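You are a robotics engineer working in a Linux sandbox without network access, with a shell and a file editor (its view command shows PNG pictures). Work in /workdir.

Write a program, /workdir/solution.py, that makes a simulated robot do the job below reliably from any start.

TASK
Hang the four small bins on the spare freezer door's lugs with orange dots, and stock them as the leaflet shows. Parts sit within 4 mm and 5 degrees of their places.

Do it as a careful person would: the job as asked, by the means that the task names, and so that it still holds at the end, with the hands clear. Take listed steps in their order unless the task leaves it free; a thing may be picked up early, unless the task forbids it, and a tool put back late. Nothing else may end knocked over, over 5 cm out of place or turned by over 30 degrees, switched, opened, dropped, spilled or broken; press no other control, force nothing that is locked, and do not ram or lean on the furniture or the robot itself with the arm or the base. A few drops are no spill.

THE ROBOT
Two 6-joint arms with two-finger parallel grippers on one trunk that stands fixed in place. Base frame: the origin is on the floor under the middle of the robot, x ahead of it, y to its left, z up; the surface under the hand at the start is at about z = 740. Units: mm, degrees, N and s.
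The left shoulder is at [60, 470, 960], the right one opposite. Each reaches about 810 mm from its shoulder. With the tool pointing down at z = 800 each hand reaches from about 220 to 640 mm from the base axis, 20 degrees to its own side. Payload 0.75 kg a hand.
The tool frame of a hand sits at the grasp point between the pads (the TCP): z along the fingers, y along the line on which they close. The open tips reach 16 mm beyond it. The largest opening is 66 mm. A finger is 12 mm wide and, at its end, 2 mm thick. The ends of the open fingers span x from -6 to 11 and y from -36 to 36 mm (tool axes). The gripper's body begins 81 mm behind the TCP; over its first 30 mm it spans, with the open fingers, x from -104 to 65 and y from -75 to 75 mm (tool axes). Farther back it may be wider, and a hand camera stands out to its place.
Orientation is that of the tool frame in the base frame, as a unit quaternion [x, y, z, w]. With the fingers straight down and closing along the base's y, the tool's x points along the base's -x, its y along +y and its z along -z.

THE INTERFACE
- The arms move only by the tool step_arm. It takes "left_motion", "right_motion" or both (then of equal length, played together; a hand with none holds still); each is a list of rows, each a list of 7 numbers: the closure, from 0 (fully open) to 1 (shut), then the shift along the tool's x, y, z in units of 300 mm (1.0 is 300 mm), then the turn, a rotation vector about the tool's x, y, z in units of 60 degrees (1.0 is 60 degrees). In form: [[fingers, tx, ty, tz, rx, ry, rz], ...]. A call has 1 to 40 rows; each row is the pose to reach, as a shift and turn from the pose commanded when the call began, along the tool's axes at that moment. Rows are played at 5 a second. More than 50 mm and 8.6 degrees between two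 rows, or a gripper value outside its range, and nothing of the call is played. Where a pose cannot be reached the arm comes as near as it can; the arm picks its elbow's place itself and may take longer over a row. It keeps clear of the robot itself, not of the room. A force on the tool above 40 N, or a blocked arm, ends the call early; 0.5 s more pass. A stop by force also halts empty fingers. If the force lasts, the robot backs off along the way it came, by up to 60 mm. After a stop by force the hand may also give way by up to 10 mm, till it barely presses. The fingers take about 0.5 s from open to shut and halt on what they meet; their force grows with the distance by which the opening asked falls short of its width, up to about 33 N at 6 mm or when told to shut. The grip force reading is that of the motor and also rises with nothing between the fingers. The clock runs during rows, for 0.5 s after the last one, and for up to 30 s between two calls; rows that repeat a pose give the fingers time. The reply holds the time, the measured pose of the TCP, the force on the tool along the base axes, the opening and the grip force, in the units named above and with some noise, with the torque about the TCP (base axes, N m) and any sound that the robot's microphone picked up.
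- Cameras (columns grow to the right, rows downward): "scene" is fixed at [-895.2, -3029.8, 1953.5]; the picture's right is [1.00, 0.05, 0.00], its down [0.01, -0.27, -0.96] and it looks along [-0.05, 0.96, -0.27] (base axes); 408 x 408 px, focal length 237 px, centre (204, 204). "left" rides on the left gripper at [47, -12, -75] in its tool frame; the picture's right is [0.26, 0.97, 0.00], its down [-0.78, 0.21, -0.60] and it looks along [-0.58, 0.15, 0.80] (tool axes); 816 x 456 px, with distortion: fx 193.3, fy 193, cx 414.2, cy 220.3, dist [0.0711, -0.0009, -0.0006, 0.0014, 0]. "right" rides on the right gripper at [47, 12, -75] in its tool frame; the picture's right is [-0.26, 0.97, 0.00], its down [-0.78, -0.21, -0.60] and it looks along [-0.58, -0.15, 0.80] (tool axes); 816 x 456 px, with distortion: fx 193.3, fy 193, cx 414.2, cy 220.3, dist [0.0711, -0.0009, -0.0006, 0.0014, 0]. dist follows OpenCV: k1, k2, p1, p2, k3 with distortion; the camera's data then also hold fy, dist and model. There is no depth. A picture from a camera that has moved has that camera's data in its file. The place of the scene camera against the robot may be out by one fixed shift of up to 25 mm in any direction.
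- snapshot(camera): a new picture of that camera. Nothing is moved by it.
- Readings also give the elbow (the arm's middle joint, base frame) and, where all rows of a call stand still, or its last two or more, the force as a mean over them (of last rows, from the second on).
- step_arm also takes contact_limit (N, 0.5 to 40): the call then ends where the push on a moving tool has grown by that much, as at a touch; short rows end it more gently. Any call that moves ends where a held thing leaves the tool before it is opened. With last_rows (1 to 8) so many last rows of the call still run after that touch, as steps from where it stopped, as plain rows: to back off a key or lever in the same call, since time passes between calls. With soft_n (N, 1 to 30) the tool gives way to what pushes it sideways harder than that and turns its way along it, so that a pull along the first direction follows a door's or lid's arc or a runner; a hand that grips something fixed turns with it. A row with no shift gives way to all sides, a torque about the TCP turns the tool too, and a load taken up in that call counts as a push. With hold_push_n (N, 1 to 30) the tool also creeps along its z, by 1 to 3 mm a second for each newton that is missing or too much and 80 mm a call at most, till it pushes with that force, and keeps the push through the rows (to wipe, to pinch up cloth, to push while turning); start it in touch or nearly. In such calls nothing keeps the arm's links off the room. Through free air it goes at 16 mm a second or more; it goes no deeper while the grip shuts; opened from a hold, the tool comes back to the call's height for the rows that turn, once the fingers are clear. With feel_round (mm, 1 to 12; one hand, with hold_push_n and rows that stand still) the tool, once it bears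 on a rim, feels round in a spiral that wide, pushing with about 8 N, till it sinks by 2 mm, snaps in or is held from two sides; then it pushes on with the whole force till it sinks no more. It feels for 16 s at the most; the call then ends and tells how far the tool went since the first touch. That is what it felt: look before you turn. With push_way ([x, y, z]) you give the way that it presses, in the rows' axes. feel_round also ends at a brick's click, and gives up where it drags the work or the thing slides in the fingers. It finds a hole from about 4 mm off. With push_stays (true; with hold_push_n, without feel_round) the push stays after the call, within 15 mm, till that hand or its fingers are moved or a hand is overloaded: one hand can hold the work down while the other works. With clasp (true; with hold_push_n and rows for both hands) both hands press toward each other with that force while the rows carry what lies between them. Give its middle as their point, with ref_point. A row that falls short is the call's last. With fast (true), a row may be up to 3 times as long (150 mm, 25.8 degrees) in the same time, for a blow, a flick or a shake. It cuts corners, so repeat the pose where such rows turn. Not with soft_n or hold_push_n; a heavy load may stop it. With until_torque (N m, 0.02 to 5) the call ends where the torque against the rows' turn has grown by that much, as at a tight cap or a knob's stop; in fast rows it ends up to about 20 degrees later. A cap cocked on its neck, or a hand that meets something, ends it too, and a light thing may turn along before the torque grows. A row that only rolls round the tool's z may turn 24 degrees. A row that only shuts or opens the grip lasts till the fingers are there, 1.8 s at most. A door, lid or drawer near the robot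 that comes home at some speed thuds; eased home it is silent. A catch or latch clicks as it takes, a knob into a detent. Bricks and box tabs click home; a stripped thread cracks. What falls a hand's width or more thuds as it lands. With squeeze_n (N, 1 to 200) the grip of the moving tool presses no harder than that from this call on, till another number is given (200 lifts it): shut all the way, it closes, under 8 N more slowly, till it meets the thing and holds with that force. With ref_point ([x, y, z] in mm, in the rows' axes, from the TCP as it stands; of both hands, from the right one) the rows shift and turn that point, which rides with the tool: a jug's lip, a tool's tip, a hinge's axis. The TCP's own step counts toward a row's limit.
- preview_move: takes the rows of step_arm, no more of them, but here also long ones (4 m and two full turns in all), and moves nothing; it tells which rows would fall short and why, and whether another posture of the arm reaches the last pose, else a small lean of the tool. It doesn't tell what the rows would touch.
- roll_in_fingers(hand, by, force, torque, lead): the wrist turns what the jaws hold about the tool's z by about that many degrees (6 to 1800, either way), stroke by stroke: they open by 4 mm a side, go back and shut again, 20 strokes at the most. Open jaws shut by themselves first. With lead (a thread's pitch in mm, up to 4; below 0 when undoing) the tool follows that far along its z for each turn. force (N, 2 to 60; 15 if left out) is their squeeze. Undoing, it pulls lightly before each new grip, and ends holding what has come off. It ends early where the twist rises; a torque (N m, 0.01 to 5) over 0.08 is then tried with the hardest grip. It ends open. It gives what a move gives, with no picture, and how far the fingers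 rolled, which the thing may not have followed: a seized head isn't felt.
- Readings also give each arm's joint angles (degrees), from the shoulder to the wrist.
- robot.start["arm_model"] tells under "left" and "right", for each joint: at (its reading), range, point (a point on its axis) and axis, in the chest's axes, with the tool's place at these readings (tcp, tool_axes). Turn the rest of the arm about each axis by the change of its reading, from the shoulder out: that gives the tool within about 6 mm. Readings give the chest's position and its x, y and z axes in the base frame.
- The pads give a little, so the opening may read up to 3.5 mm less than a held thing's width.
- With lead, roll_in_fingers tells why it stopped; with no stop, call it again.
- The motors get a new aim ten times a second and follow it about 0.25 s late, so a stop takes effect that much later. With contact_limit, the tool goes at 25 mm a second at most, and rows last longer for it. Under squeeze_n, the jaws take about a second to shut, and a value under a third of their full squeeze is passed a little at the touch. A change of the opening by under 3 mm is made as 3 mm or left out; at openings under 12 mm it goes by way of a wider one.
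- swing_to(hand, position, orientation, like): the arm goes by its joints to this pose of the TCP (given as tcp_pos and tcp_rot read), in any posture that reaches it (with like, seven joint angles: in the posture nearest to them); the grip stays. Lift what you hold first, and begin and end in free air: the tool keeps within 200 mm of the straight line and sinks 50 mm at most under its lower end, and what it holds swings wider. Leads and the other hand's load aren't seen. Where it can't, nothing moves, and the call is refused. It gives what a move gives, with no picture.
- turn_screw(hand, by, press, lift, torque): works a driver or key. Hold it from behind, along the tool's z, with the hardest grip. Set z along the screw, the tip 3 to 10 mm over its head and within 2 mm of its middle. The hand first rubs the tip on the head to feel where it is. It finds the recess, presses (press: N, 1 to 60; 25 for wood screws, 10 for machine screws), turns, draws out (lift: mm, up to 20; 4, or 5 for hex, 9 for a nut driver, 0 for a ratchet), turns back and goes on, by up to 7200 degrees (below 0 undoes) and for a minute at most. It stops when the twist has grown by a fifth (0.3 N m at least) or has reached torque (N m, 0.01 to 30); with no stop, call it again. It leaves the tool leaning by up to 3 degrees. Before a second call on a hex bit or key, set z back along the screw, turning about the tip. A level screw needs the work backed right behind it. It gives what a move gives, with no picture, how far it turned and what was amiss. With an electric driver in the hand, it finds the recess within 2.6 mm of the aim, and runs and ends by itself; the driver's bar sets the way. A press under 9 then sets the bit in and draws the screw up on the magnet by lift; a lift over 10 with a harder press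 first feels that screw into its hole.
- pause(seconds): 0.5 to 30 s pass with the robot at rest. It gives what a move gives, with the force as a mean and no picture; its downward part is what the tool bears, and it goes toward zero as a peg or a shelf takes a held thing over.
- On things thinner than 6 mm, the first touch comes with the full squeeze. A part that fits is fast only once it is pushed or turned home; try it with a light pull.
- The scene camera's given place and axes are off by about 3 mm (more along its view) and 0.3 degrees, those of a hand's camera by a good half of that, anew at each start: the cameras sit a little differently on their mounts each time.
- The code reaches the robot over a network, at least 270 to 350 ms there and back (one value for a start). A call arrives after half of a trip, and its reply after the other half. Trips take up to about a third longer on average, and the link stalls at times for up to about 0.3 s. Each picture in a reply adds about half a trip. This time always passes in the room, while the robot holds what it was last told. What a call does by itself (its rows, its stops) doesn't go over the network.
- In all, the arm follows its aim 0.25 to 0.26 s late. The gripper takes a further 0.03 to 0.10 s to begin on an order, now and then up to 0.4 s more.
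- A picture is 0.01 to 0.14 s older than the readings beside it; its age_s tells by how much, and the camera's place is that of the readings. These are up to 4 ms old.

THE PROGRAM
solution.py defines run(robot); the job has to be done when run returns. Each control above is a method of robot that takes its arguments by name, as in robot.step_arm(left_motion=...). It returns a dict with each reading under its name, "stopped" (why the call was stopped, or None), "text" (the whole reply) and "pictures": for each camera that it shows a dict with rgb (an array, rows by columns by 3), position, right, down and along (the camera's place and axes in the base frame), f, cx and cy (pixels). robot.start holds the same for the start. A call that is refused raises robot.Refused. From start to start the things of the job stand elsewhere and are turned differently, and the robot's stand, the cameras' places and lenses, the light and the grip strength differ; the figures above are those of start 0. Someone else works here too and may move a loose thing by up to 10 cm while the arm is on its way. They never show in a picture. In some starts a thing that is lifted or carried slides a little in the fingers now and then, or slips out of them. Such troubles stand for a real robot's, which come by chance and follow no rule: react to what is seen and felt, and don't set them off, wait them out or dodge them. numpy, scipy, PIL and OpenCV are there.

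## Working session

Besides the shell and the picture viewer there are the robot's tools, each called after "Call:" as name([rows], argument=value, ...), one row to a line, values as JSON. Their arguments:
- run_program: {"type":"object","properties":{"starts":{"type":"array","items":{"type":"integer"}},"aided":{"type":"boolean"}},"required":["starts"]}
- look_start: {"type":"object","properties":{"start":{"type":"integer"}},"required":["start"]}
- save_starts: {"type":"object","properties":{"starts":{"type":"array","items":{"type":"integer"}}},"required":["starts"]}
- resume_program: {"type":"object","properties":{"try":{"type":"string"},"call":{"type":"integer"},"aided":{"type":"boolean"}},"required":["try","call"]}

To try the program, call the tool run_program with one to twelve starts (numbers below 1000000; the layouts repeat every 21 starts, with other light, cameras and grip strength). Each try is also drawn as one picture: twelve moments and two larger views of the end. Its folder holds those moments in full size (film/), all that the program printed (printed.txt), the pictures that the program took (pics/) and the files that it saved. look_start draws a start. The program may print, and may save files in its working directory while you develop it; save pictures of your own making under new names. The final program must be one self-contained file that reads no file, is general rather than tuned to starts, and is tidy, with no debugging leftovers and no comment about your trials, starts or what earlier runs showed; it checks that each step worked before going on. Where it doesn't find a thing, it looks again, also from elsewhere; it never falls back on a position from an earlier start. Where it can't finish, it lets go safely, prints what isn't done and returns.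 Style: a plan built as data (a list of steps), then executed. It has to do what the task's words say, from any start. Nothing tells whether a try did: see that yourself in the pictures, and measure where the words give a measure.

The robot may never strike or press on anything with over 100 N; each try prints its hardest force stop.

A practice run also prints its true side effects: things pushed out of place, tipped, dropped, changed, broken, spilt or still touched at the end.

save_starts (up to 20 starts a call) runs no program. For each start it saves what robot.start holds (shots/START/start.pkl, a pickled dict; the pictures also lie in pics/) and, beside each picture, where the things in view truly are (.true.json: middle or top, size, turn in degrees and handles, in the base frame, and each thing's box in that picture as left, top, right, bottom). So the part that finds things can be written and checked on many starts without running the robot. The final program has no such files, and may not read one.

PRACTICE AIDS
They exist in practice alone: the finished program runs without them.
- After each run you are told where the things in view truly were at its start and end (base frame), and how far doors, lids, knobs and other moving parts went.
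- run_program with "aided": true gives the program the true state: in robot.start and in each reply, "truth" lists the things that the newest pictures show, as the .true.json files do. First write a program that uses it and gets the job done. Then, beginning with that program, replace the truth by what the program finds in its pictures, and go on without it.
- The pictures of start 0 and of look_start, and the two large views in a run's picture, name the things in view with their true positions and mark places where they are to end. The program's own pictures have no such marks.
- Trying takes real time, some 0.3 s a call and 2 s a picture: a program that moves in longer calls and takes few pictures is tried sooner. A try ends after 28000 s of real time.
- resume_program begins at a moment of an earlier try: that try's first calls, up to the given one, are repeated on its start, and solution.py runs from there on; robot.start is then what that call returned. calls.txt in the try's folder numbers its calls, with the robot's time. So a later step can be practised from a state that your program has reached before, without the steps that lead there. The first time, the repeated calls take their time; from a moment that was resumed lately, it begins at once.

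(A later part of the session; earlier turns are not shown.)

```bash
cd /workdir/src; sed -n 1,300p i_job.py
```

```text
from h_grasp import *

# --------------------------------------------------------------------- job

# Tool poses (x, y, z, heading, pitch, roll) that show the door's dots from many sides, and the table.
DOOR_LOOKS = {
    "left": [(380, 310, 970, 10, 25, 5), (390, 260, 1090, -55, 45, -85), (430, 240, 1110, -55, 30, -80),
             (450, 290, 990, -70, 30, -70), (440, 30, 1010, 5, 20, 50), (350, 30, 1040, -20, 20, 5),
             (300, 110, 1010, 0, 40, -15), (370, 120, 1090, 5, 70, 85), (500, 110, 960, 10, 60, 20)],
    "right": [(380, -120, 1030, 20, 30, 15), (320, -70, 980, -10, 25, -5), (400, 0, 1090, 25, 40, 35),
              (360, 100, 1080, 45, 40, 15), (460, -20, 1010, 45, 40, -25), (430, 10, 1090, 50, 30, 70),
              (400, -60, 1080, 55, 20, 60), (440, -120, 1030, 85, 25, 80), (420, -200, 1000, 60, 55, 90)]}
TABLE_LOOKS = {
    "left": [(330, 170, 1000, -20, 20, 0), (420, 370, 990, -45, 30, -10), (320, 390, 990, -20, 20, 0)],
    "right": [(310, -30, 960, 20, 30, 0), (440, -150, 970, 55, 30, 20), (370, -170, 1040, 40, 20, 30),
              (280, -170, 1000, 40, 30, 15)]}
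CLOSE_LOOKS = [(-85, 0, 25, 0, 45, 0), (-75, 55, 45, -30, 40, 0), (-75, -55, 45, 30, 40, 0)]    # from a thing's top
SIDESTEPS = [(0, 0, 0), (-20, 90, 30), (-20, -90, 30)]    # of all looks, while something is not found
PARKED = {"left": aim((300, 470, 1130), 0, 0), "right": aim((300, -470, 1130), 0, 0)}
FURNITURE = [block((330, 1000), (-900, 900), (690, TABLE + 14)), block((-200, 200), (-600, 600), (600, 850))]
UNSEEN = [block((590, 800), (-200, 450), (700, 1240)), block((300, 900), (-900, 1000), (700, TABLE + 135))]

# How far a thing may be from where it is thought to be: mm along and degrees about its own axes.
ON_TABLE = (6, 6, 0.7, 0.01, 0.01, 6)
ON_DOOR = (6, 5, 2, 0.7, 1.5, 5)
AT_FINGERS = (2, 2, 0.7, 0.3, 0.3, 2)
IN_HAND = {BIN: (1.5, 0.3, 1.2, 0.8, 4, 0.7), CAN: (2, 0.5, 3, 2, 5, 2),
           CARTON: (0.8, 1.5, 2, 3, 4, 1), BOX: (0.8, 1.5, 2, 3, 4, 1)}
ALLOWED = 4.0     # mm and degrees that a thing may be off its place
TOLERANCE = 2.4   # mm across the floor from which on goods are nudged nearer
PRESS = 8.0       # N beyond a thing's weight under which a fingertip drags it along
NUDGES, TRIES = 8, 14    # at most, for one thing and for one step

Move = collections.namedtuple("Move", "value arm thing pose grasp")
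NO_MOVE = Move(-np.inf, None, None, None, None)
DETOUR = {BIN: 8.5, CAN: 5, CARTON: 4, BOX: 4}    # mm of room that setting it down on the way must gain


class Job:
    """What is known of the table and the door, and the skills that change them."""

    def __init__(self, robot, plan):
        self.wanted = collections.Counter(step.shape for step in plan)
        self.troubles = (Trouble, robot.Refused)
        self.arms = [Arm(robot, hand) for hand in ("left", "right")]
        self.door, self.levels, self.things = None, None, []
        self.span, self.grounds = (np.inf, -np.inf), []
        self.sure = False    # whether all things are where they are thought to be

    # ---- the room

    def screens(self, but=None):
        """The solids that may hide a thing."""
        return ([solid.moved(self.door) for solid in DOOR_BODY]
                + [solid for thing in self.things if thing is not but and thing.shape is not BIN
                   for solid in thing.solids])

    def obstacles(self, arm, but=None):
        """The solids to keep off. Beyond the span of the job's things, clutter is assumed."""
        if not self.things:
            return FURNITURE + UNSEEN
        clutter = [block((330, 1000), ys, (TABLE, TABLE + height)) for margin, height in ((17, 78), (45, 135))
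                   for ys in ((-900, self.span[0] - margin), (self.span[1] + margin, 1000))]
        return (FURNITURE + clutter + [solid.moved(self.door) for solid in DOOR_BODY + DOOR_PARTS]
                + [solid for thing in self.things if thing not in (but, arm.held) for solid in thing.solids])

    def leave(self, arm, goal):
        """Take an empty hand to a pose high over the table."""
        solids = self.obstacles(arm)
        if arm.tool[2, 3] < TABLE + 180:
            arm.rise(solids + UNSEEN[1:])
        arm.travel(goal, solids)

    def take_turn(self, arm=None):
        """Park the arms but this one."""
        for other in self.arms:
            if other is not arm and norm(other.tool[:3, 3] - PARKED[other.hand][:3, 3]) > 40:
                self.leave(other, PARKED[other.hand])

    def is_free(self, arm, goal):
        """Whether an empty hand reaches a pose and has room there."""
        joints = arm.calibration.joints(goal)
        return joint_room(joints) > 0 and arm.clearance(joints, self.obstacles(arm), arm.skin()) > 12

    def tour(self, arm, looks, sidestep):
        """Pictures from those of the looks that are free."""
        self.take_turn(arm)
        views = []
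        for look in looks:
            goal = aim(np.add(look[:3], sidestep), *look[3:])
            if self.is_free(arm, goal):
                self.leave(arm, goal)
                if arm.closure < 1:
                    arm.grip(0)
                views.append(arm.look())
        return views

    def calibrate(self, arm):
        """Find the door, calibrate an arm on it, and return the pictures taken."""
        views = []
        for sidestep in SIDESTEPS:
            views += self.tour(arm, DOOR_LOOKS[arm.hand] + TABLE_LOOKS[arm.hand], sidestep)
            with contextlib.suppress(Trouble):
                self.door, self.levels = arm.calibration.settle(views, self.door)
                return views
        raise Trouble(f"the {arm.hand} camera does not find the door's orange dots")

    def survey(self):
        self.find([view for arm in self.arms for view in self.calibrate(arm)])
        if not self.sure:
            self.review()
        self.note_grounds()

    def note_grounds(self):
        """Take the ground under and between the bins, and that of the goods, to be flat: its outline and height."""
        for shapes in [BIN], [CAN, CARTON, BOX]:
            things = [thing for thing in self.things if thing.shape in shapes]
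            height = np.median([thing.pose[2, 3] for thing in things] or TABLE)
            points = [apply(thing.pose, thing.shape.skin) * [1, 1, 0] + z * UP
                      for thing in things if abs(thing.pose[2, 3] - height) < 2 for z in (TABLE - 9, TABLE + 120)]
            self.grounds += [(Solid(np.vstack(points)), height)] if points else []

    def find(self, views):
        """Find the loose things anew in the pictures."""
        before, self.things = self.things, [thing for thing in self.things if thing.step]
        for shape, count in (self.wanted - collections.Counter(thing.shape for thing in self.things)).items():
            poses = [thing.pose for thing in before if thing.shape is shape and not thing.step]
            poses = [pose for pose in poses if pose[2, 3] < TABLE + 8]
            poses += guesses(shape, views, self.screens(), count + 5)
            fits = [Fit(shape, pose, best_views(views, apply(pose, shape.coat[:, :3]), self.screens()),
                        (8, 8, 3, 0.01, 0.01, 8), self.screens()) for pose in poses]
            for fit in sorted(fits, key=lambda fit: -fit.edges * fit.colour):
                others = [solid for thing in self.things for solid in thing.solids]
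                inner = apply(fit.pose, shape.skin - 1.5 * unit(shape.skin - shape.middle[:3, 3]))
                if count and fit.edges > 0.6 and least_gap(inner, others) > -0.7:
                    self.things.append(Thing(shape, fit.pose))
                    count -= 1
        for thing in self.things:
            ys = apply(thing.pose, thing.shape.skin)[:, 1]
            self.span = min(self.span[0], ys.min()), max(self.span[1], ys.max())
        self.sure = len(self.things) == self.wanted.total()

    def review(self):
        """Look over the table again, from more and more places until all things are found."""
        views = []
        for sidestep in SIDESTEPS:
            views += [view for arm in self.arms for view in self.tour(arm, TABLE_LOOKS[arm.hand], sidestep)]
            self.find(views)
            if self.sure:
                return
        self.sure = True

    def measure(self, arm, thing, spread, views=(), least=0.45):
        """Look at a thing from where the arm is, note its pose, and return how far that has changed."""
        views, shape, pivot = views or [arm.look()], thing.shape, None
        if thing is arm.held:
            thing.pose, shape = arm.tool @ arm.hold, shape.gripped
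            pivot = thing.pose @ shift(apply(inv(arm.hold), PADS))
        spread = np.multiply(spread, [1] * 5 + [bool(shape.symmetry) or 0.01])
        fit = Fit(shape, thing.pose, views, spread, self.screens(thing), pivot)
        if fit.edges < 0.6 or shape.apart(thing.pose, fit.pose) > 3:
            wider = Fit(shape, thing.pose, views, 2.5 * spread, self.screens(thing), pivot)
            fit = wider if wider.edges > fit.edges + 0.06 else fit
        if fit.edges < least:
            raise Trouble(f"the {shape.name} is not where it should be")
        change, thing.pose = shape.apart(thing.pose, fit.pose), fit.pose
        thing.seen = thing is not arm.held
        if thing is arm.held:
            arm.hold = inv(arm.tool) @ fit.pose
        return change

    def glance(self, *arguments, **options):
        """Measure a thing if it shows well enough, and else keep to what is known."""
        try:
            return self.measure(*arguments, **options)
        except Trouble:
            return 0.0

    def inspect(self, thing):
        """Look for a thing on the door from more and more sides. If it is not there, it is lost."""
        top, views = apply(thing.pose, thing.shape.size * UP), []
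        for arm in sorted(self.arms, key=lambda arm: norm(arm.tool[:3, 3] - top)):
            views += self.tour(arm, CLOSE_LOOKS, top)
            with contextlib.suppress(Trouble):
                if views:
                    self.measure(arm, thing, ON_DOOR, views)
                    return
        self.things.remove(thing)
        raise Trouble(f"the {thing.shape.name} is not on the door")

    # ---- choosing

    def best_way(self, arm, solids, hold, opening, ways):
        """The value of the roomiest way for a thing held so, and that way."""
        tools = np.array([way.poses[::-1] for way in ways]) @ inv(hold)
        value, index = arm.easiest(np.concatenate([tools, tools[:, :1] @ LEAVING], axis=1),
                                   np.array([way.cost for way in ways]), solids, opening, -3 if arm.held else 0)
        return value, None if index is None else ways[index]

    def endings(self, thing, grasps, ways):
        """The arms and grasps with which a thing can go one of the ways, best first."""
        found = []
        for arm in self.arms:
            solids = self.obstacles(arm, thing)
            for grasp in grasps[thing.shape]:
                value, way = self.best_way(arm, solids, inv(grasp.lifted), grasp.going, ways)
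                if way:
                    found.append((value - grasp.cost, arm, grasp, way))
        return sorted(found, key=lambda ending: -ending[0])

    def best_move(self, thing, poses, endings, worth=-np.inf):
        """The best move, if it beats that worth, that takes a thing from one of the poses to one of the endings."""
        best, poses = NO_MOVE, np.vstack([twins(thing.shape, pose) for pose in poses])
        solids = {arm: self.obstacles(arm, thing) for arm in self.arms}
        lift, least = (0, -0.5) if thing.step else (25, 2.5)
        for value, arm, grasp, way in endings:
            if value <= worth:
                break
            tools = poses @ grasp.pose
            swing = abs(arm.calibration.joints(tools) - arm.calibration.joints(way.poses[0] @ grasp.pose))
            ease, index = arm.easiest(np.stack([tools, tools @ BACK_OFF, shift(0, 0, lift) @ tools], axis=1),
                                      0.012 * np.nansum(swing, axis=1), solids[arm], grasp.coming, least)
            if value + 0.8 * (ease - AMPLE) > worth:
                worth = value + 0.8 * (ease - AMPLE)
                best = Move(worth, arm, thing, poses[index], grasp)
        return best

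    def staging_poses(self, thing):
        """Free poses on the flat ground that things have stood on."""
        others = [solid for other in self.things if other is not thing for solid in other.solids]
        turns = turn("z", (0, -20, 20, -40, -60) if thing.shape.symmetry else (0,))
        poses = []
        for ground, height in self.grounds:
            xs, ys, _ = map(np.arange, ground.corners.min(axis=0), ground.corners.max(axis=0), (14, 24, 1))
            poses += [pose for x, y in itertools.product(xs, ys) for pose in shift(x, y, height) @ turns
                      if ground.gap(apply(pose, thing.shape.skin)).max() < 3
                      and least_gap(apply(pose, thing.shape.skin), others, 13) > 12]
        return poses

    def choose(self, things, ways):
        """A move of one of the things toward its place, and the ways for that move.

        A thing that is awkward to take straight there is first set down where it is easier to take.
        """
        endings = self.endings(things[0], CARRYING, ways)
        best = max((self.best_move(thing, [thing.pose], endings) for thing in things), key=lambda move: move.value)
        worth, chosen, detour = best.value, ways, DETOUR[things[0].shape]
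        for thing in things if endings and worth < endings[0][0] - detour else ():
            poses = self.staging_poses(thing)
            for _ in range(4):
                later = self.best_move(thing, poses, endings, worth + detour) if poses else NO_MOVE
                if later is NO_MOVE:
                    break
                down = ways_down(thing.shape, later.pose)
                move = self.best_move(thing, [thing.pose], self.endings(thing, PASSING, down), worth)
                both = min(later.value - detour, move.value) - 0.1 * (AMPLE - move.value)
                if both > worth:
                    best, worth, chosen = move, both, down
                poses = [pose for pose in poses if thing.shape.apart(pose, later.pose) > 50]
        if best is NO_MOVE:
            raise Trouble(f"no arm can bring a {things[0].shape.name} to its place")
        return best, chosen

    # ---- handling

    def pick(self, move, lift):
        arm, thing, grasp = move.arm, move.thing, move.grasp
        self.take_turn(arm)
        thing.pose, arm.grasp = move.pose, grasp
        arm.grip(grasp.coming)
        start, views = thing.pose @ grasp.pose @ BACK_OFF, []
        level = thing.shape is BIN and grasp.pose[2, 0] < 0    # a camera level with the rim sees little of its depth
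        for height in (45, 0) if level and self.is_free(arm, shift(0, 0, 45) @ start) else (0,):
            arm.travel(shift(0, 0, height) @ start, self.obstacles(arm))
            views.append(arm.look())
        if self.measure(arm, thing, ON_DOOR if thing.step else ON_TABLE, views) > 8:
            raise Trouble(f"the {thing.shape.name} has moved")
        arm.settle(thing.pose @ grasp.pose @ BACK_OFF, tolerance=2)
        arm.glide(thing.pose @ grasp.pose)
        if thing.shape is not BIN:
            self.glance(arm, thing, AT_FINGERS)
        arm.settle(thing.pose @ grasp.pose, heights=0.7)
        arm.grip(0, thing.shape.squeeze, rows=7)
        if not arm.grips(thing.shape):
            raise Trouble(f"the fingers missed the {thing.shape.name}")
        if thing.shape is BIN:
            self.measure(arm, thing, AT_FINGERS)
        arm.held, arm.hold = thing, inv(arm.tool) @ thing.pose @ grasp.pose @ inv(grasp.lifted)
        if not thing.step:
            thing.home = thing.pose
        arm.load = -thing.shape.weight * UP
        arm.withdraw(shift(0, 0, lift) @ arm.tool, 6)
        self.measure(arm, thing, IN_HAND[thing.shape])

    def way_for(self, arm, ways):
        """The best of the ways for the thing as it now sits in the hand."""
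        _, way = self.best_way(arm, self.obstacles(arm), arm.hold, arm.grasp.going, ways)
        if not way:
            raise Trouble(f"the {arm.held.shape.name} sits badly in the fingers")
        return way
```

```bash
cd /workdir/src; sed -n 300,620p i_job.py
```

```text
        return way

    def carry(self, arm, ways):
        """Bring the held thing to the start of a way, and return that way."""
        arm.rise(self.obstacles(arm))
        for _ in range(3):
            way = self.way_for(arm, ways)
            arm.travel(way.poses[0] @ inv(arm.hold), self.obstacles(arm))
            if self.measure(arm, arm.held, IN_HAND[arm.held.shape]) < 3:
                return way
        raise Trouble(f"the {arm.held.shape.name} keeps sliding in the fingers")

    def steer(self, arm, pose, tolerance=1.0, speed=8):
        """Bring the held thing to a pose."""
        goal = pose @ inv(arm.hold)
        arm.glide(goal, speed=speed)
        arm.settle(goal, arm.hold[:3, 3], tolerance)

    def set_down(self, arm, way, ways=()):
        """Take fine aim just over the floor, where nothing holds the arm back; lower the thing until it lands well."""
        thing, offset = arm.held, -0.5 * UP
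        ways = [other for other in ways if abs(heading_of(inv(other.poses[-1]) @ way.poses[-1])) < 1]
        for pose in way.poses[1:-2]:
            self.steer(arm, pose, 1.8)
        for count in range(4):
            arm.load = -thing.shape.weight * UP
            self.steer(arm, way.poses[-2], 1.5)
            if thing.step:
                if self.glance(arm, thing, IN_HAND[thing.shape]) > 1.5:
                    way = self.way_for(arm, ways)
                self.steer(arm, way.poses[-2], 0.9)
            arm.glide(shift(offset) @ way.poses[-1] @ inv(arm.hold), speed=4, free=False)
            arm.bear(0 * UP)
            if thing.step:
                self.glance(arm, thing, IN_HAND[thing.shape])
            miss = (way.poses[-1] - arm.tool @ arm.hold)[:3, 3]
            if norm(miss * [0.6, 1, 0.5]) < (1.6 + 0.3 * count if thing.step else 4):
                break
            offset = np.clip(offset + 0.6 * miss, -3, 3)
        if abs(miss[2]) > 8:
            raise Trouble(f"the {thing.shape.name} does not go down")
        self.let_go(arm, way.rest)

    def hang(self, arm, place):
        """Lead the bin in by the corner that is held, feel for the rib, push it home and lower it."""
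        side = np.sign(inv(arm.hold)[1, 3])

        def pose(near, far, across=0.0, height=RAISED):
            yaw = np.degrees(np.arctan2(side * (far - near), 176))
            return place @ shift((near + far) / 2 + 36, side * across, height) @ turn("z", yaw) @ shift(-36, 0, 0)

        def push(*poses):
            arm.glide(*(pose @ inv(arm.hold) for pose in poses), speed=5, free=False)
            if (inv(poses[-1]) @ arm.tool @ arm.hold)[0, 3] < -8:
                raise Trouble("the bin catches on the door")

        self.steer(arm, pose(-39, -50, -3))
        push(pose(-26, -38, -3), pose(-26, -38, 3))
        push(pose(-20, -20, 2))
        push(pose(-5, -5))
        self.glance(arm, arm.held, IN_HAND[BIN])
        self.steer(arm, pose(-3, -3))
        push(pose(1.5, 2.5))
        push(pose(1.5, 2.5, 0, -2))
        arm.bear(0 * UP)
        self.let_go(arm, place)

    def let_go(self, arm, rest):
        thing = arm.held
        wider = [opening for opening in arm.grasp.going + np.array([3, 6]) if opening <= FULL_OPENING
                 and arm.clearance(arm.joints, self.obstacles(arm), hand_skin(opening)) > 2]
        arm.grip(max(wider, default=arm.grasp.going), rows=5)
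        arm.held, thing.pose = None, rest
        arm.withdraw(arm.tool @ BACK_OFF, 8)
        self.check(arm, thing)

    def check(self, arm, thing):
        """See where a thing has come to rest, and its neighbours too."""
        views = [arm.look()]
        self.measure(arm, thing, ON_DOOR if thing.step else ON_TABLE, views)
        for other in self.things:
            if other is not thing and other.shape is thing.shape and norm((other.pose - thing.pose)[:3, 3]) < 100:
                self.glance(arm, other, AT_FINGERS, views, least=0.7)

    def clear_hands(self):
        """Back out of a trouble, and put what is held down on the table."""
        for arm in self.arms:
            if arm.held:
                arm.grip(0, arm.held.shape.squeeze, rows=7)
                arm.held.step = None
                arm.held = arm.held if arm.grips(arm.held.shape) else None
            arm.load = (-arm.held.shape.weight if arm.held else 0) * UP
            if arm.trail and not arm.held and arm.grasp:
                arm.grip(arm.grasp.going)
            arm.retrace()
            if arm.held:
                thing = arm.held
                arm.rise(self.obstacles(arm))
                self.glance(arm, thing, IN_HAND[thing.shape])
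                way = self.way_for(arm, [
                    way._replace(cost=0.01 * norm(pose[:3, 3] - thing.pose[:3, 3]) + 5 * (pose is thing.home))
                    for pose in [thing.home] + self.staging_poses(thing) for way in ways_down(thing.shape, pose)])
                arm.travel(way.poses[0] @ inv(arm.hold), self.obstacles(arm))
                self.set_down(arm, way)

    # ---- the steps

    def place_of(self, step):
        column = DOT_SIDES[step.column].mean()
        height = LUG_HEIGHTS[self.levels[step.column][step.level]] - HOOK_HEIGHT
        place = self.door @ shift(BIN_DEPTH, column, height)
        if step.shape is BIN:
            return place
        holder = min((thing.pose for thing in self.things if thing.shape is BIN),
                     key=lambda pose: norm(pose[:3, 3] - place[:3, 3]))
        return place @ shift(0, step.across + np.clip(0.6 * (inv(place) @ holder)[1, 3], -1.5, 1.5), FLOOR)

    def bring(self, step):
        """Take a loose thing to the step's place, or nearer to it."""
        if not self.sure:
            self.review()
        place = self.place_of(step)
        ways = ways_in(step.shape, place)
        loose = [thing for thing in self.things if thing.shape is step.shape and not thing.step]
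        if not loose:
            raise Trouble(f"no loose {step.shape.name} is in sight")
        move, chosen = self.choose(loose, ways)
        self.pick(move, 25)
        way = self.carry(move.arm, chosen)
        move.thing.step = step if chosen is ways else None
        if move.thing.step and step.shape is BIN:
            self.hang(move.arm, place)
        else:
            self.set_down(move.arm, way, chosen)

    def miss(self, thing):
        """The level shift that would bring a thing's middle to its place."""
        return ((self.place_of(thing.step) - thing.pose) @ thing.shape.middle)[:3, 3] * [1, 1, 0]

    def askew(self, thing):
        """The turn, in degrees, that would square a pack with its place."""
        return thing.shape.symmetry and (heading_of(inv(thing.pose) @ self.place_of(thing.step)) + 90) % 180 - 90

    def wants_nudge(self, thing):
        error = max(norm(self.miss(thing)), 0.75 * abs(self.askew(thing)))
        return thing.nudges < NUDGES and error > TOLERANCE + 0.2 * thing.nudges

    def reach_for(self, thing, spot, touches, away, stroke):
        """Bring shut fingertips to a spot beside the middle of a thing's top; return the arm and its pose there."""
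        def at_spot():
            return shift(apply(thing.pose, thing.shape.size * UP) + spot)

        tools, costs = map(np.array, zip(*touches))
        solids, touching = self.obstacles(self.arms[0]), at_spot() @ tools
        runs = np.stack([touching, shift(1.4 * norm(self.miss(thing)) * stroke) @ touching, shift(away) @ touching,
                         shift(away) @ touching @ BACK_OFF], axis=1)
        free = [least_gap(apply(run[-1], hand_skin(FULL_OPENING)), solids) > 4 for run in runs]
        _, index, arm = max(((*arm.easiest(runs[free], costs[free], self.obstacles(arm, thing), 0, 1), arm)
                             for arm in self.arms), key=lambda choice: choice[0])
        if index is None:
            raise Trouble(f"no fingertip reaches the {thing.shape.name}")
        self.take_turn(arm)
        arm.grasp = None
        arm.grip(0)
        arm.travel(runs[free][index, -1], solids)
        arm.grip(FULL_OPENING, rows=5)
        self.measure(arm, thing, ON_DOOR)
        goal, thing.seen = at_spot() @ tools[free][index], False
        arm.grip(0, rows=5)
        arm.glide(shift(away) @ goal)
        arm.settle(shift(away) @ goal, TIPS, 1.2, heights=0.7)
        arm.glide(goal, speed=3, free=False)
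        return arm, goal

    def shove(self, thing, way):
        """Push a thing along and square: inward low on its front, else with a slanting finger on its top's edge."""
        toward, reach = way, thing.shape.size[0] / 2
        if thing.shape.symmetry:
            axis = abs(way @ thing.pose[:3, :2]).argmax()
            toward = unit(thing.pose[:3, axis] * [1, 1, 0]) * np.sign(way @ thing.pose[:3, axis])
            reach = thing.shape.size[axis] / 2
        depth, away, stroke = 2.5, 7 * UP, 0.3 * toward - 0.25 * UP
        if toward[0] > 0.7:
            depth, away, stroke = thing.shape.size[2] - RIM[1] - 6, -6 * toward, 0.7 * toward
        arm, goal = self.reach_for(thing, -reach * toward, shoves(toward, depth), away, stroke)
        for _ in range(8):
            left, askew = self.miss(thing) @ toward, self.askew(thing)
            left = max(left, min(abs(askew) - 1, left + 2.5))
            if left < 1:
                break
            goal = shift(min(left, 4) * stroke) @ goal
            arm.glide(shift(np.clip(4 * askew, -9, 9) * np.cross(toward, UP)) @ goal, speed=3, free=False)
            self.measure(arm, thing, AT_FINGERS)
            thing.seen = False
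        return arm, away

    def drag(self, thing, way):
        """Draw a thing along under the fingertips."""
        arm, _ = self.reach_for(thing, -UP, presses(way), 7 * UP, way)
        move, press = self.miss(thing), PRESS + thing.shape.weight + min(thing.nudges, 4)
        if move @ way > 1.5:
            arm.draw(move + thing.slack * way, press, 0.2 * (press + thing.shape.weight))
            thing.pose = shift(0.7 * move) @ thing.pose
        return arm, 7 * UP

    def nudge(self, thing):
        """Move goods that stand off their place. Cartons are too low for the pads to reach their tops."""
        miss = self.miss(thing)
        depth_first = norm(miss) < TOLERANCE or thing.shape is CARTON and abs(miss[0]) > 2
        way = unit(np.array([miss[0] + 1, 0, 0]) if depth_first else miss)
        shoved = way[0] > 0.7 or thing.shape is CARTON or abs(self.askew(thing)) > 3
        thing.nudges += 1
        arm, away = (self.shove if shoved else self.drag)(thing, way)
        arm.glide(shift(1.4 * away) @ arm.tool, speed=4)
        arm.withdraw(arm.tool @ BACK_OFF, 10)
        arm.grip(FULL_OPENING, rows=5)
        self.check(arm, thing)
        thing.slack = np.clip(thing.slack + min(self.miss(thing) @ way, 2.5), 0, 5)

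    def rehang(self, thing):
        """Lift a bin that hangs badly off its lugs and hang it again, unless it is stocked."""
        place = self.place_of(thing.step)
        if any(other is not thing and norm(other.pose[:3, 3] - place[:3, 3]) < 80 for other in self.things):
            return False
        move = self.best_move(thing, [thing.pose], self.endings(thing, UNHOOKING, [Way([place], place, 0)]))
        if move is not NO_MOVE:
            self.pick(move, RAISED + place[2, 3] - thing.pose[2, 3])
            self.hang(move.arm, place)
        return move is not NO_MOVE

    def error(self, step):
        """How far the step's thing was seen from its place, in mm or degrees; and that thing."""
        for thing in self.things:
            if thing.step is step:
                place = self.place_of(step)
                if step.shape is BIN:    # at its right height, the ribs and lugs leave it no play to speak of
                    place = place @ shift(np.clip((inv(place) @ thing.pose)[:3, 3], (-2.5, -4, 0), (2.5, 4, 0)))
                    return step.shape.apart(thing.pose, place), thing
                apart = step.shape.apart(thing.pose, place)    # goods stand flat on the floor unless far from it
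                return max(norm(self.miss(thing)), abs(self.askew(thing)), apart / 2), thing
        return np.inf, None

    def perform(self, step):
        """Work on a step until a look shows that it is done."""
        setbacks = collections.Counter()
        for _ in range(TRIES):
            try:
                self.clear_hands()
                error, thing = self.error(step)
                if not thing:
                    self.bring(step)
                elif not thing.seen:
                    self.inspect(thing)
                elif step.shape is BIN:
                    if error < ALLOWED or not self.rehang(thing):
                        break
                elif self.wants_nudge(thing):
                    self.nudge(thing)
                else:
                    break
            except self.troubles as trouble:
                print(f"To {step.words}: {trouble}.")
                self.sure = False
                setbacks[str(trouble)] += 1
                if setbacks[str(trouble)] > 3:
                    break
        if self.error(step)[0] > ALLOWED * (1.5 if step.shape is BIN else 3):
            raise Trouble(f"could not {step.words}")

    def finish(self):
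        """Leave both hands empty, open and clear."""
        with contextlib.suppress(*self.troubles):
            self.clear_hands()
        for arm in self.arms:
            if not arm.held:
                with contextlib.suppress(*self.troubles):
                    self.leave(arm, PARKED[arm.hand])
                    arm.grip(FULL_OPENING)


LEFT, RIGHT = LOWER, UPPER = 0, 1
Step = collections.namedtuple("Step", "words shape column level across")
PLAN = [
    Step("hang the lower left bin", BIN, LEFT, LOWER, 0),
    Step("hang the lower right bin", BIN, RIGHT, LOWER, 0),
    Step("stand the left can in the lower left bin", CAN, LEFT, LOWER, 56.5),
    Step("stand the middle can in the lower left bin", CAN, LEFT, LOWER, 0),
    Step("stand the right can in the lower left bin", CAN, LEFT, LOWER, -56.5),
    Step("stand the left carton in the lower right bin", CARTON, RIGHT, LOWER, 42),
    Step("stand the right carton in the lower right bin", CARTON, RIGHT, LOWER, -42),
    Step("hang the upper left bin", BIN, LEFT, UPPER, 0),
    Step("hang the upper right bin", BIN, RIGHT, UPPER, 0),
    Step("stand the box in the upper left bin", BOX, LEFT, UPPER, 0),
]


def run(robot):
    job = Job(robot, PLAN)
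    try:
        job.survey()
        for count, step in enumerate(PLAN):
            job.perform(step)
            for earlier in PLAN[:count]:
                job.perform(earlier)
    except job.troubles as trouble:
        print(f"Giving up: {trouble}.")
    job.finish()
    undone = [step.words for step in PLAN if job.error(step)[0] > ALLOWED]
    print("Not done: " + "; ".join(undone) + "." if undone else "All bins are hung and stocked.")
```

```bash
cd /workdir/src; cat a_geo.py b_solid.py c_shape.py
```

```text
import collections
import contextlib
import copy
import functools
import itertools
import weakref

import cv2
import numpy as np
from scipy.optimize import least_squares
from scipy.sparse.csgraph import dijkstra
from scipy.spatial import ConvexHull
from scipy.spatial.transform import Rotation

inv = np.linalg.inv
norm = np.linalg.norm
UP = np.array([0.0, 0, 1])


class Trouble(Exception):
    """A step did not work."""


# ---------------------------------------------------------------- geometry

def shift(*xyz):
    """Pose that only moves, by x, y, z."""
    pose = np.eye(4)
    pose[:3, 3] = np.ravel(xyz)
    return pose


def turn(axis, degrees):
    """Pose (or poses) that only turns about the axis 'x', 'y' or 'z'."""
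    k = "xyz".index(axis)
    i, j = (k + 1) % 3, (k + 2) % 3
    cos, sin = np.cos(np.radians(degrees)), np.sin(np.radians(degrees))
    pose = np.zeros(np.shape(degrees) + (4, 4))
    pose[..., k, k] = pose[..., 3, 3] = 1
    pose[..., i, i], pose[..., i, j], pose[..., j, i], pose[..., j, j] = cos, -sin, sin, cos
    return pose


def twist(six):
    """Pose from a shift in mm and a rotation vector in degrees."""
    pose = shift(six[:3])
    pose[:3, :3] = cv2.Rodrigues(np.radians(np.asarray(six[3:6], float)))[0]
    return pose


def untwist(pose):
    return np.r_[pose[:3, 3], Rotation.from_matrix(pose[:3, :3]).as_rotvec(degrees=True)]


def apply(pose, points):
    """Points carried by a pose, or by each of several poses."""
    moved = np.asarray(points, float) @ np.swapaxes(pose[..., :3, :3], -1, -2)
    return moved + (pose[:3, 3] if pose.ndim == 2 else pose[:, None, :3, 3])


def unit(vectors):
    return vectors / np.maximum(norm(vectors, axis=-1, keepdims=True), 1e-9)


def ramp(value, low, high):
    return np.clip((value - low) / (high - low), 0, 1)


def aim(position, heading, pitch, roll=0.0):
    """Tool pose; pitch 0 points down, pitch 90 points level along the heading."""
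    return shift(position) @ turn("z", heading) @ turn("y", 180 - pitch) @ turn("z", roll)


def heading_of(pose):
    return np.degrees(np.arctan2(pose[1, 0], pose[0, 0]))


def tilt_of(pose):
    return np.degrees(np.arccos(np.clip(pose[2, 2], -1, 1)))


# -------------------------------------------------------------- kinematics

SHOULDER = {"left": np.array([60.0, 470, 960]), "right": np.array([60.0, -470, 960])}
MIRROR = {"left": -1, "right": 1}
JOINT_AXES = "zyyzyz"
LINKS = [shift(link) for link in
         [(0, 0, 0), (0, 0, 0), (60, 0, 300), (0, 0, 200), (0, 0, 100), (0, 0, 0)]]
WRIST_TO_TCP = 199.5
JOINT_LOW = np.array([-165, -98, 18, -168, 12, -168])
JOINT_HIGH = np.array([165, 66, 170, 168, 120, 168])


def chain(hand, joints):
    """Frames of the six joints and of the tool, for one or several sets of joint angles."""
    pose, frames = shift(SHOULDER[hand]), []
    for axis, link, angle in zip(JOINT_AXES, LINKS, np.transpose(joints)):
        pose = pose @ link @ turn(axis, angle * MIRROR[hand] if axis == "z" else angle)
        frames.append(pose)
    return frames + [pose @ shift(0, 0, WRIST_TO_TCP)]


def forward(hand, joints):
    return chain(hand, joints)[-1]


def inverse(hand, pose):
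    """Joint angles for one or several tool poses, elbow up and wrist unflipped; NaN if out of reach."""
    x, y, z = np.moveaxis(pose[..., :3, 3] - WRIST_TO_TCP * pose[..., :3, 2] - SHOULDER[hand], -1, 0)
    upper, fore, knee = np.hypot(60, 300), 300.0, np.arctan2(60, 300)
    cosine = (x * x + y * y + z * z - upper ** 2 - fore ** 2) / (2 * upper * fore)
    bend = np.arccos(np.where(abs(cosine) > 1, np.nan, cosine))
    yaw = np.arctan2(y, x)
    lean = np.arctan2(np.hypot(x, y), z) - knee - np.arctan2(fore * np.sin(bend), upper + fore * np.cos(bend))
    rest = turn("y", -np.degrees(lean + bend + knee)) @ turn("z", -np.degrees(yaw)) @ pose
    side = MIRROR[hand]
    return np.degrees(np.stack([side * yaw, lean, bend + knee, side * np.arctan2(rest[..., 1, 2], rest[..., 0, 2]),
                                np.arccos(np.clip(rest[..., 2, 2], -1, 1)),
                                side * np.arctan2(rest[..., 2, 1], -rest[..., 2, 0])], axis=-1))


def joint_room(joints):
    """Degrees left to the nearest joint limit; negative beyond one."""
    return np.nan_to_num(np.minimum(joints - JOINT_LOW, JOINT_HIGH - joints).min(axis=-1), nan=-99.0)
from a_geo import *

# ------------------------------------------------------------------ solids


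def spaced(a, b, spacing, ends=False):
    """Points along a line."""
    count = max(1, round(norm(np.subtract(b, a)) / spacing))
    shares = np.linspace(0, 1, count + 1) if ends else (np.arange(count) + 0.5) / count
    return np.asarray(a) + shares[:, None] * np.subtract(b, a)


class Solid:
    """Convex body round the given corners."""

    def __init__(self, corners):
        self.hull = ConvexHull(np.asarray(corners, float))
        self.corners = self.hull.points[self.hull.vertices]
        self.planes = np.unique(self.hull.equations.round(5), axis=0)

    def moved(self, pose):
        other = object.__new__(Solid)
        other.corners, other.planes = apply(pose, self.corners), self.planes @ inv(pose)
        return other

    def edges(self):
        """Both ends and both face normals of each edge."""
        normals = self.hull.equations[:, :3]
        for face, neighbours in enumerate(self.hull.neighbors):
            for k, other in enumerate(neighbours):
                if other > face and normals[face] @ normals[other] < 0.9999:
                    a, b = self.hull.points[np.delete(self.hull.simplices[face], k)]
                    yield a, b, normals[face], normals[other]

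    def skin(self, spacing):
        """Points all over the surface."""
        points = [self.corners] + [spaced(a, b, spacing) for a, b, _, _ in self.edges()]
        for a, b, c in self.hull.points[self.hull.simplices]:
            count = int(max(norm(b - a), norm(c - a)) / spacing) + 1
            points += [spaced(a + (b - a) * s, a + (c - a) * s, spacing)
                       for s in np.linspace(0, 1, count + 1)[1:]]
        points = np.vstack(points)
        return points[np.unique((points / (0.7 * spacing)).round(), axis=0, return_index=True)[1]]

    def gap(self, points):
        """Distance of the points from the solid (never too large); negative inside."""
        return (points @ self.planes[:, :3].T + self.planes[:, 3]).max(axis=-1)

    def hides(self, eye, points, margin=0.0):
        """Which points lie behind the solid, grown by the margin, as seen from the eye."""
        start = self.planes[:, :3] @ eye + self.planes[:, 3] - margin
        rate = (points - eye) @ self.planes[:, :3].T + 1e-9
        share = -start / rate
        enter = np.where(rate < 0, share, 0).max(axis=-1)
        return np.maximum(enter, 0) < np.where(rate > 0, share, 1).min(axis=-1).clip(max=1)


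def block(x, y, z):
    """Box between the given pairs of bounds."""
    return Solid(list(itertools.product(x, y, z)))


def rod(a, b, radius, sides=12):
    """Prism round the line from a to b."""
    across = np.linalg.svd([np.subtract(b, a)])[2][1:]
    angles = np.arange(sides) * 2 * np.pi / sides
    ring = radius * np.c_[np.cos(angles), np.sin(angles)] @ across
    return Solid(np.vstack([ring + a, ring + b]))


def least_gap(points, solids, far=60.0):
    """Smallest distance between the points and the solids, up to far."""
    points = points.reshape(-1, 3)
    low, high = points.min(axis=0), points.max(axis=0)
    for solid in solids:
        start, end = solid.corners.min(axis=0) - max(far, 0), solid.corners.max(axis=0) + max(far, 0)
        if (start < high).all() and (end > low).all():
            near = points[((points > start) & (points < end)).all(axis=1)]
            if len(near):
                far = min(far, solid.gap(near).min())
    return far


# The hand, in the tool's frame. A finger's y counts outward from the inner face of its tip.
FULL_OPENING = 66.0
FINGER = [Solid([(x, y, z) for x, ys, z in [(-2, (0, 2.5), 16), (9, (0, 2.5), 16), (18, (4.5, 20.5), -39),
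                                            (-16, (4.5,), -39), (-23, (25.5,), -46),
                                            (-22, (6.5, 26), -60), (19, (6.5, 25), -60)] for y in ys]),
          Solid([(x, y, z) for xs, z in [((0, 18), -41), ((0, 25), -49), ((-22, 25), -57),
                                         ((-22, 19), -81)] for x in xs for y in (6.5, 25)])]
PALM = [block((-30, 30), (-75, 75), (-111, -81)), block((30, 66), (-34, 34), (-110, -68)),
        block((-104, -30), (-24, 24), (-145, -88)), block((-38, 38), (-36, 36), (-225, -111))]
PADS, TIPS = (3.5, 0, 9), (3.5, 0, 16)    # where the fingers bear on a thing, and where they end
FINGER_SKIN = np.vstack([FINGER[0].skin(8), FINGER[1].skin(16)])
PALM_SKIN = np.vstack([part.skin(17) for part in PALM])
FOREARM_SKIN = rod((0, 0, 0), (0, 0, 100), 40, 6).skin(35)


def finger_poses(opening):
    return [shift(0, side * opening / 2, 0) @ np.diag([1.0, side, 1, 1]) for side in (1, -1)]


@functools.lru_cache(64)
def hand_skin(opening):
    return np.vstack([apply(pose, FINGER_SKIN) for pose in finger_poses(opening)] + [PALM_SKIN])
from b_solid import *

# ------------------------------------------------------------------ things

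BLUE, ORANGE, YELLOW, GREEN, PURPLE, GREY = range(6)


def edge_marks(solid, tint, along=None):
    """Marks on a solid's edges: point, direction, two face normals, outward way and tint."""
    return [np.r_[point, unit(b - a), first, second, first + second, tint]
            for a, b, first, second in solid.edges()
            if along is None or abs(unit(b - a) @ unit(along)) > 0.99
            for point in spaced(a, b, 4)]


def print_marks(a, b, normal, outward, tint):
    """Marks on the border of a colour printed on a face."""
    return [np.r_[point, unit(np.subtract(b, a)), normal, 0, 0, 0, outward, tint]
            for point in spaced(a, b, 4)]


def patches(xs, ys, zs, normal, tint, sign=1):
    """Spots of known colour: point, normal, tint, and whether they have it (1) or lack it (-1)."""
    return [np.r_[point, normal, tint, sign] for point in itertools.product(xs, ys, zs)]


class Shape:
    """A kind of thing. Its origin is under its middle; x points into the door when in place."""

    def __init__(self, name, size, weight, tint, heart, symmetry, solids, marks, coat, width, squeeze, give=0.0):
        self.name, self.size, self.tint, self.symmetry = name, np.array(size, float), tint, symmetry
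        self.solids, self.marks, self.coat = solids, np.array(marks), np.array(coat)
        self.weight = weight    # N
        self.heart = heart    # a point that shows the tint from most sides
        self.skin = np.vstack([solid.skin(14) for solid in solids])
        self.middle = shift(0, 0, size[2] / 2)
        self.width = width    # the least and the greatest opening of fingers that hold it
        self.squeeze = squeeze    # the grip (N) that it bears, which makes it thinner by give (mm)
        self.gripped = copy.copy(self)
        self.gripped.marks = self.marks * np.r_[1 - give / size[0], np.ones(15)]

    def apart(self, a, b):
        """How far two poses of this shape differ: the larger of mm between the middles, and degrees."""
        move = inv(a @ self.middle) @ b @ self.middle
        period = self.symmetry or 1e-3
        return max(norm(move[:3, 3]), tilt_of(move), abs((heading_of(move) + period / 2) % period - period / 2))


def bin_shape():
    corner = [(-30.5 - 8.3 * np.sin(a), 79 + 8.3 * np.cos(a), 56.7) for a in np.linspace(0, np.pi / 2, 4)]
    half = np.array([(-11, 87.3, 56.7)] + corner)
    rim = np.vstack([half, half[::-1] * [1, -1, 1]])
    marks, coat = [], []
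    for a, b in zip(rim, rim[1:]):
        marks += edge_marks(Solid((rod(a, b, 2.85).corners - a) * [1, 1, 1.11] + a), BLUE, along=b - a)
        coat += [np.r_[point, 0, 0, 0, BLUE, 1] for point in spaced(a, b, 12) if norm(b - a) > 8]
    walls = [block((-40, 42), (-88, 88), (0, 3)), block((-42, -36), (-90, 90), (0, 60)),
             block((39, 42), (-88, 88), (0, 60))]
    for side in (1, -1):
        ys = (side * 88, side * 96.5)
        marks += edge_marks(block((5, 30), ys, (49, 54)), BLUE)
        marks += edge_marks(block((23, 30), ys, (37, 49)), BLUE, along=np.array([0, 0, 1]))
        coat += patches((9, 17, 26), [side * 92], [52], (0, 0, 0), BLUE)
        coat += patches((-3, 37), [side * 87], [56.7], (0, 0, 0), BLUE, -1)
        walls += [block((-40, 42), (side * 85, side * 88), (0, 60)), block((5, 30), ys, (49, 54))]
    coat += patches((-52, -25), (-60, -20, 20, 60), [56.7], (0, 0, 0), BLUE, -1)
    return Shape("bin", (84, 193, 60), 1.0, BLUE, (-38.8, 0, 56.7), 360, walls, marks, coat, (1.2, 8), 200)


def can_shape():
    label = rod((0, 0, 37), (0, 0, 87.3), 26, 40)
    marks, coat = edge_marks(label, ORANGE, along=np.array([0, 0, 1])), []
    for a, b, first, second in label.edges():
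        if abs(a[2] - b[2]) < 1:
            side, cap = sorted((first, second), key=lambda normal: abs(normal[2]))
            marks += print_marks(a, b, side, cap, ORANGE)
            if cap[2] > 0:
                marks += print_marks(*(np.array([a, b]) * [0.965, 0.965, 0] + [0, 0, 97.8]), cap, side, GREY)
    for angle in np.radians(np.arange(0, 360, 30)):
        x, y = np.cos(angle), np.sin(angle)
        coat += patches([26 * x], [26 * y], (46, 74, 82), (x, y, 0), ORANGE)
        coat += patches([18 * x], [18 * y], [98], (0, 0, 1), ORANGE, -1)
    body = rod((0, 0, 0), (0, 0, 98), 26.3, 16)
    return Shape("can", (52, 52, 98), 2.0, ORANGE, (0, 0, 62), 0, [body], marks, coat, (42, 55), 24)


def pack_shape(name, size, weight, tint, band=None):
    x, y, z = size[0] / 2, size[1] / 2, size[2]
    body = block((-x, x), (-y, y), (0, z))
    xs, ys = np.linspace(4 - x, x - 4, 3), np.linspace(4 - y, y - 4, 6)
    marks = edge_marks(block((0.35 - x, x - 0.35), (0.35 - y, y - 0.35), (1, z - 0.8)), tint)
    coat = patches(xs, ys, [z], (0, 0, 1), tint)
    for side in (1, -1):
        coat += patches(xs, [side * y], (25, z - 35, z - 8), (0, side, 0), tint)
        if band:
            coat += patches([side * x], ys, (20, band - 8), (side, 0, 0), tint)
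            coat += patches([side * x], ys[[0, -1]], (band + 4, z - 4), (side, 0, 0), GREEN)
            for height, way in ((band, -1), (z - 0.9, 1)):
                marks += print_marks((side * x, -y, height), (side * x, y, height), (side, 0, 0),
                                     (-0.01 * side, 0, way), GREEN)
        else:
            coat += patches([side * x], ys, [z - 5], (side, 0, 0), tint)
    return Shape(name, size, weight, tint, (0, 0, 50), 180, [body], marks, coat, (2 * x - 8, 2 * x + 14), 15, 2.0)


BIN, CAN = bin_shape(), can_shape()
CARTON = pack_shape("carton", (42, 76, 92), 2.0, YELLOW, band=64.3)
BOX = pack_shape("box", (46, 158, 98), 5.0, PURPLE)

# The door, in its own frame (see DOT_SITES).
LUG_HEIGHTS = 95.0 + 45.0 * np.arange(8)
DOOR_BODY = ([block((44, 90), (-240, 240), (0, 482))]
             + [block((0, 44), ys, (0, 482)) for ys in ((-224, -206), (-9, 9), (206, 224))])
DOOR_PARTS = ([block((14, 44), (-224, 224), (458, 482)), block((30, 44), (-224, 224), (0, 50))]
              + [block((-56, 174), ys, (0, 24)) for ys in ((-216, -170), (170, 216))]
              + [block((10, 23), ys, (z - 5, z + 5)) for z in LUG_HEIGHTS
                 for ys in ((-206, -197.5), (-17.5, 17.5), (197.5, 206))])


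class Thing:
    """One bin, can, carton or box, and where it was last seen."""

    def __init__(self, shape, pose):
        self.shape, self.pose = shape, pose
        self.home = pose    # where it last stood on the table
        self.step = None    # the step that has put it on the door
        self.seen = True    # whether it has been seen since a hand last moved it
        self.nudges, self.slack = 0, 1.0    # how often it was nudged, and how far (mm) it trails a fingertip

    @property
    def solids(self):
        return [solid.moved(self.pose) for solid in self.shape.solids]
```

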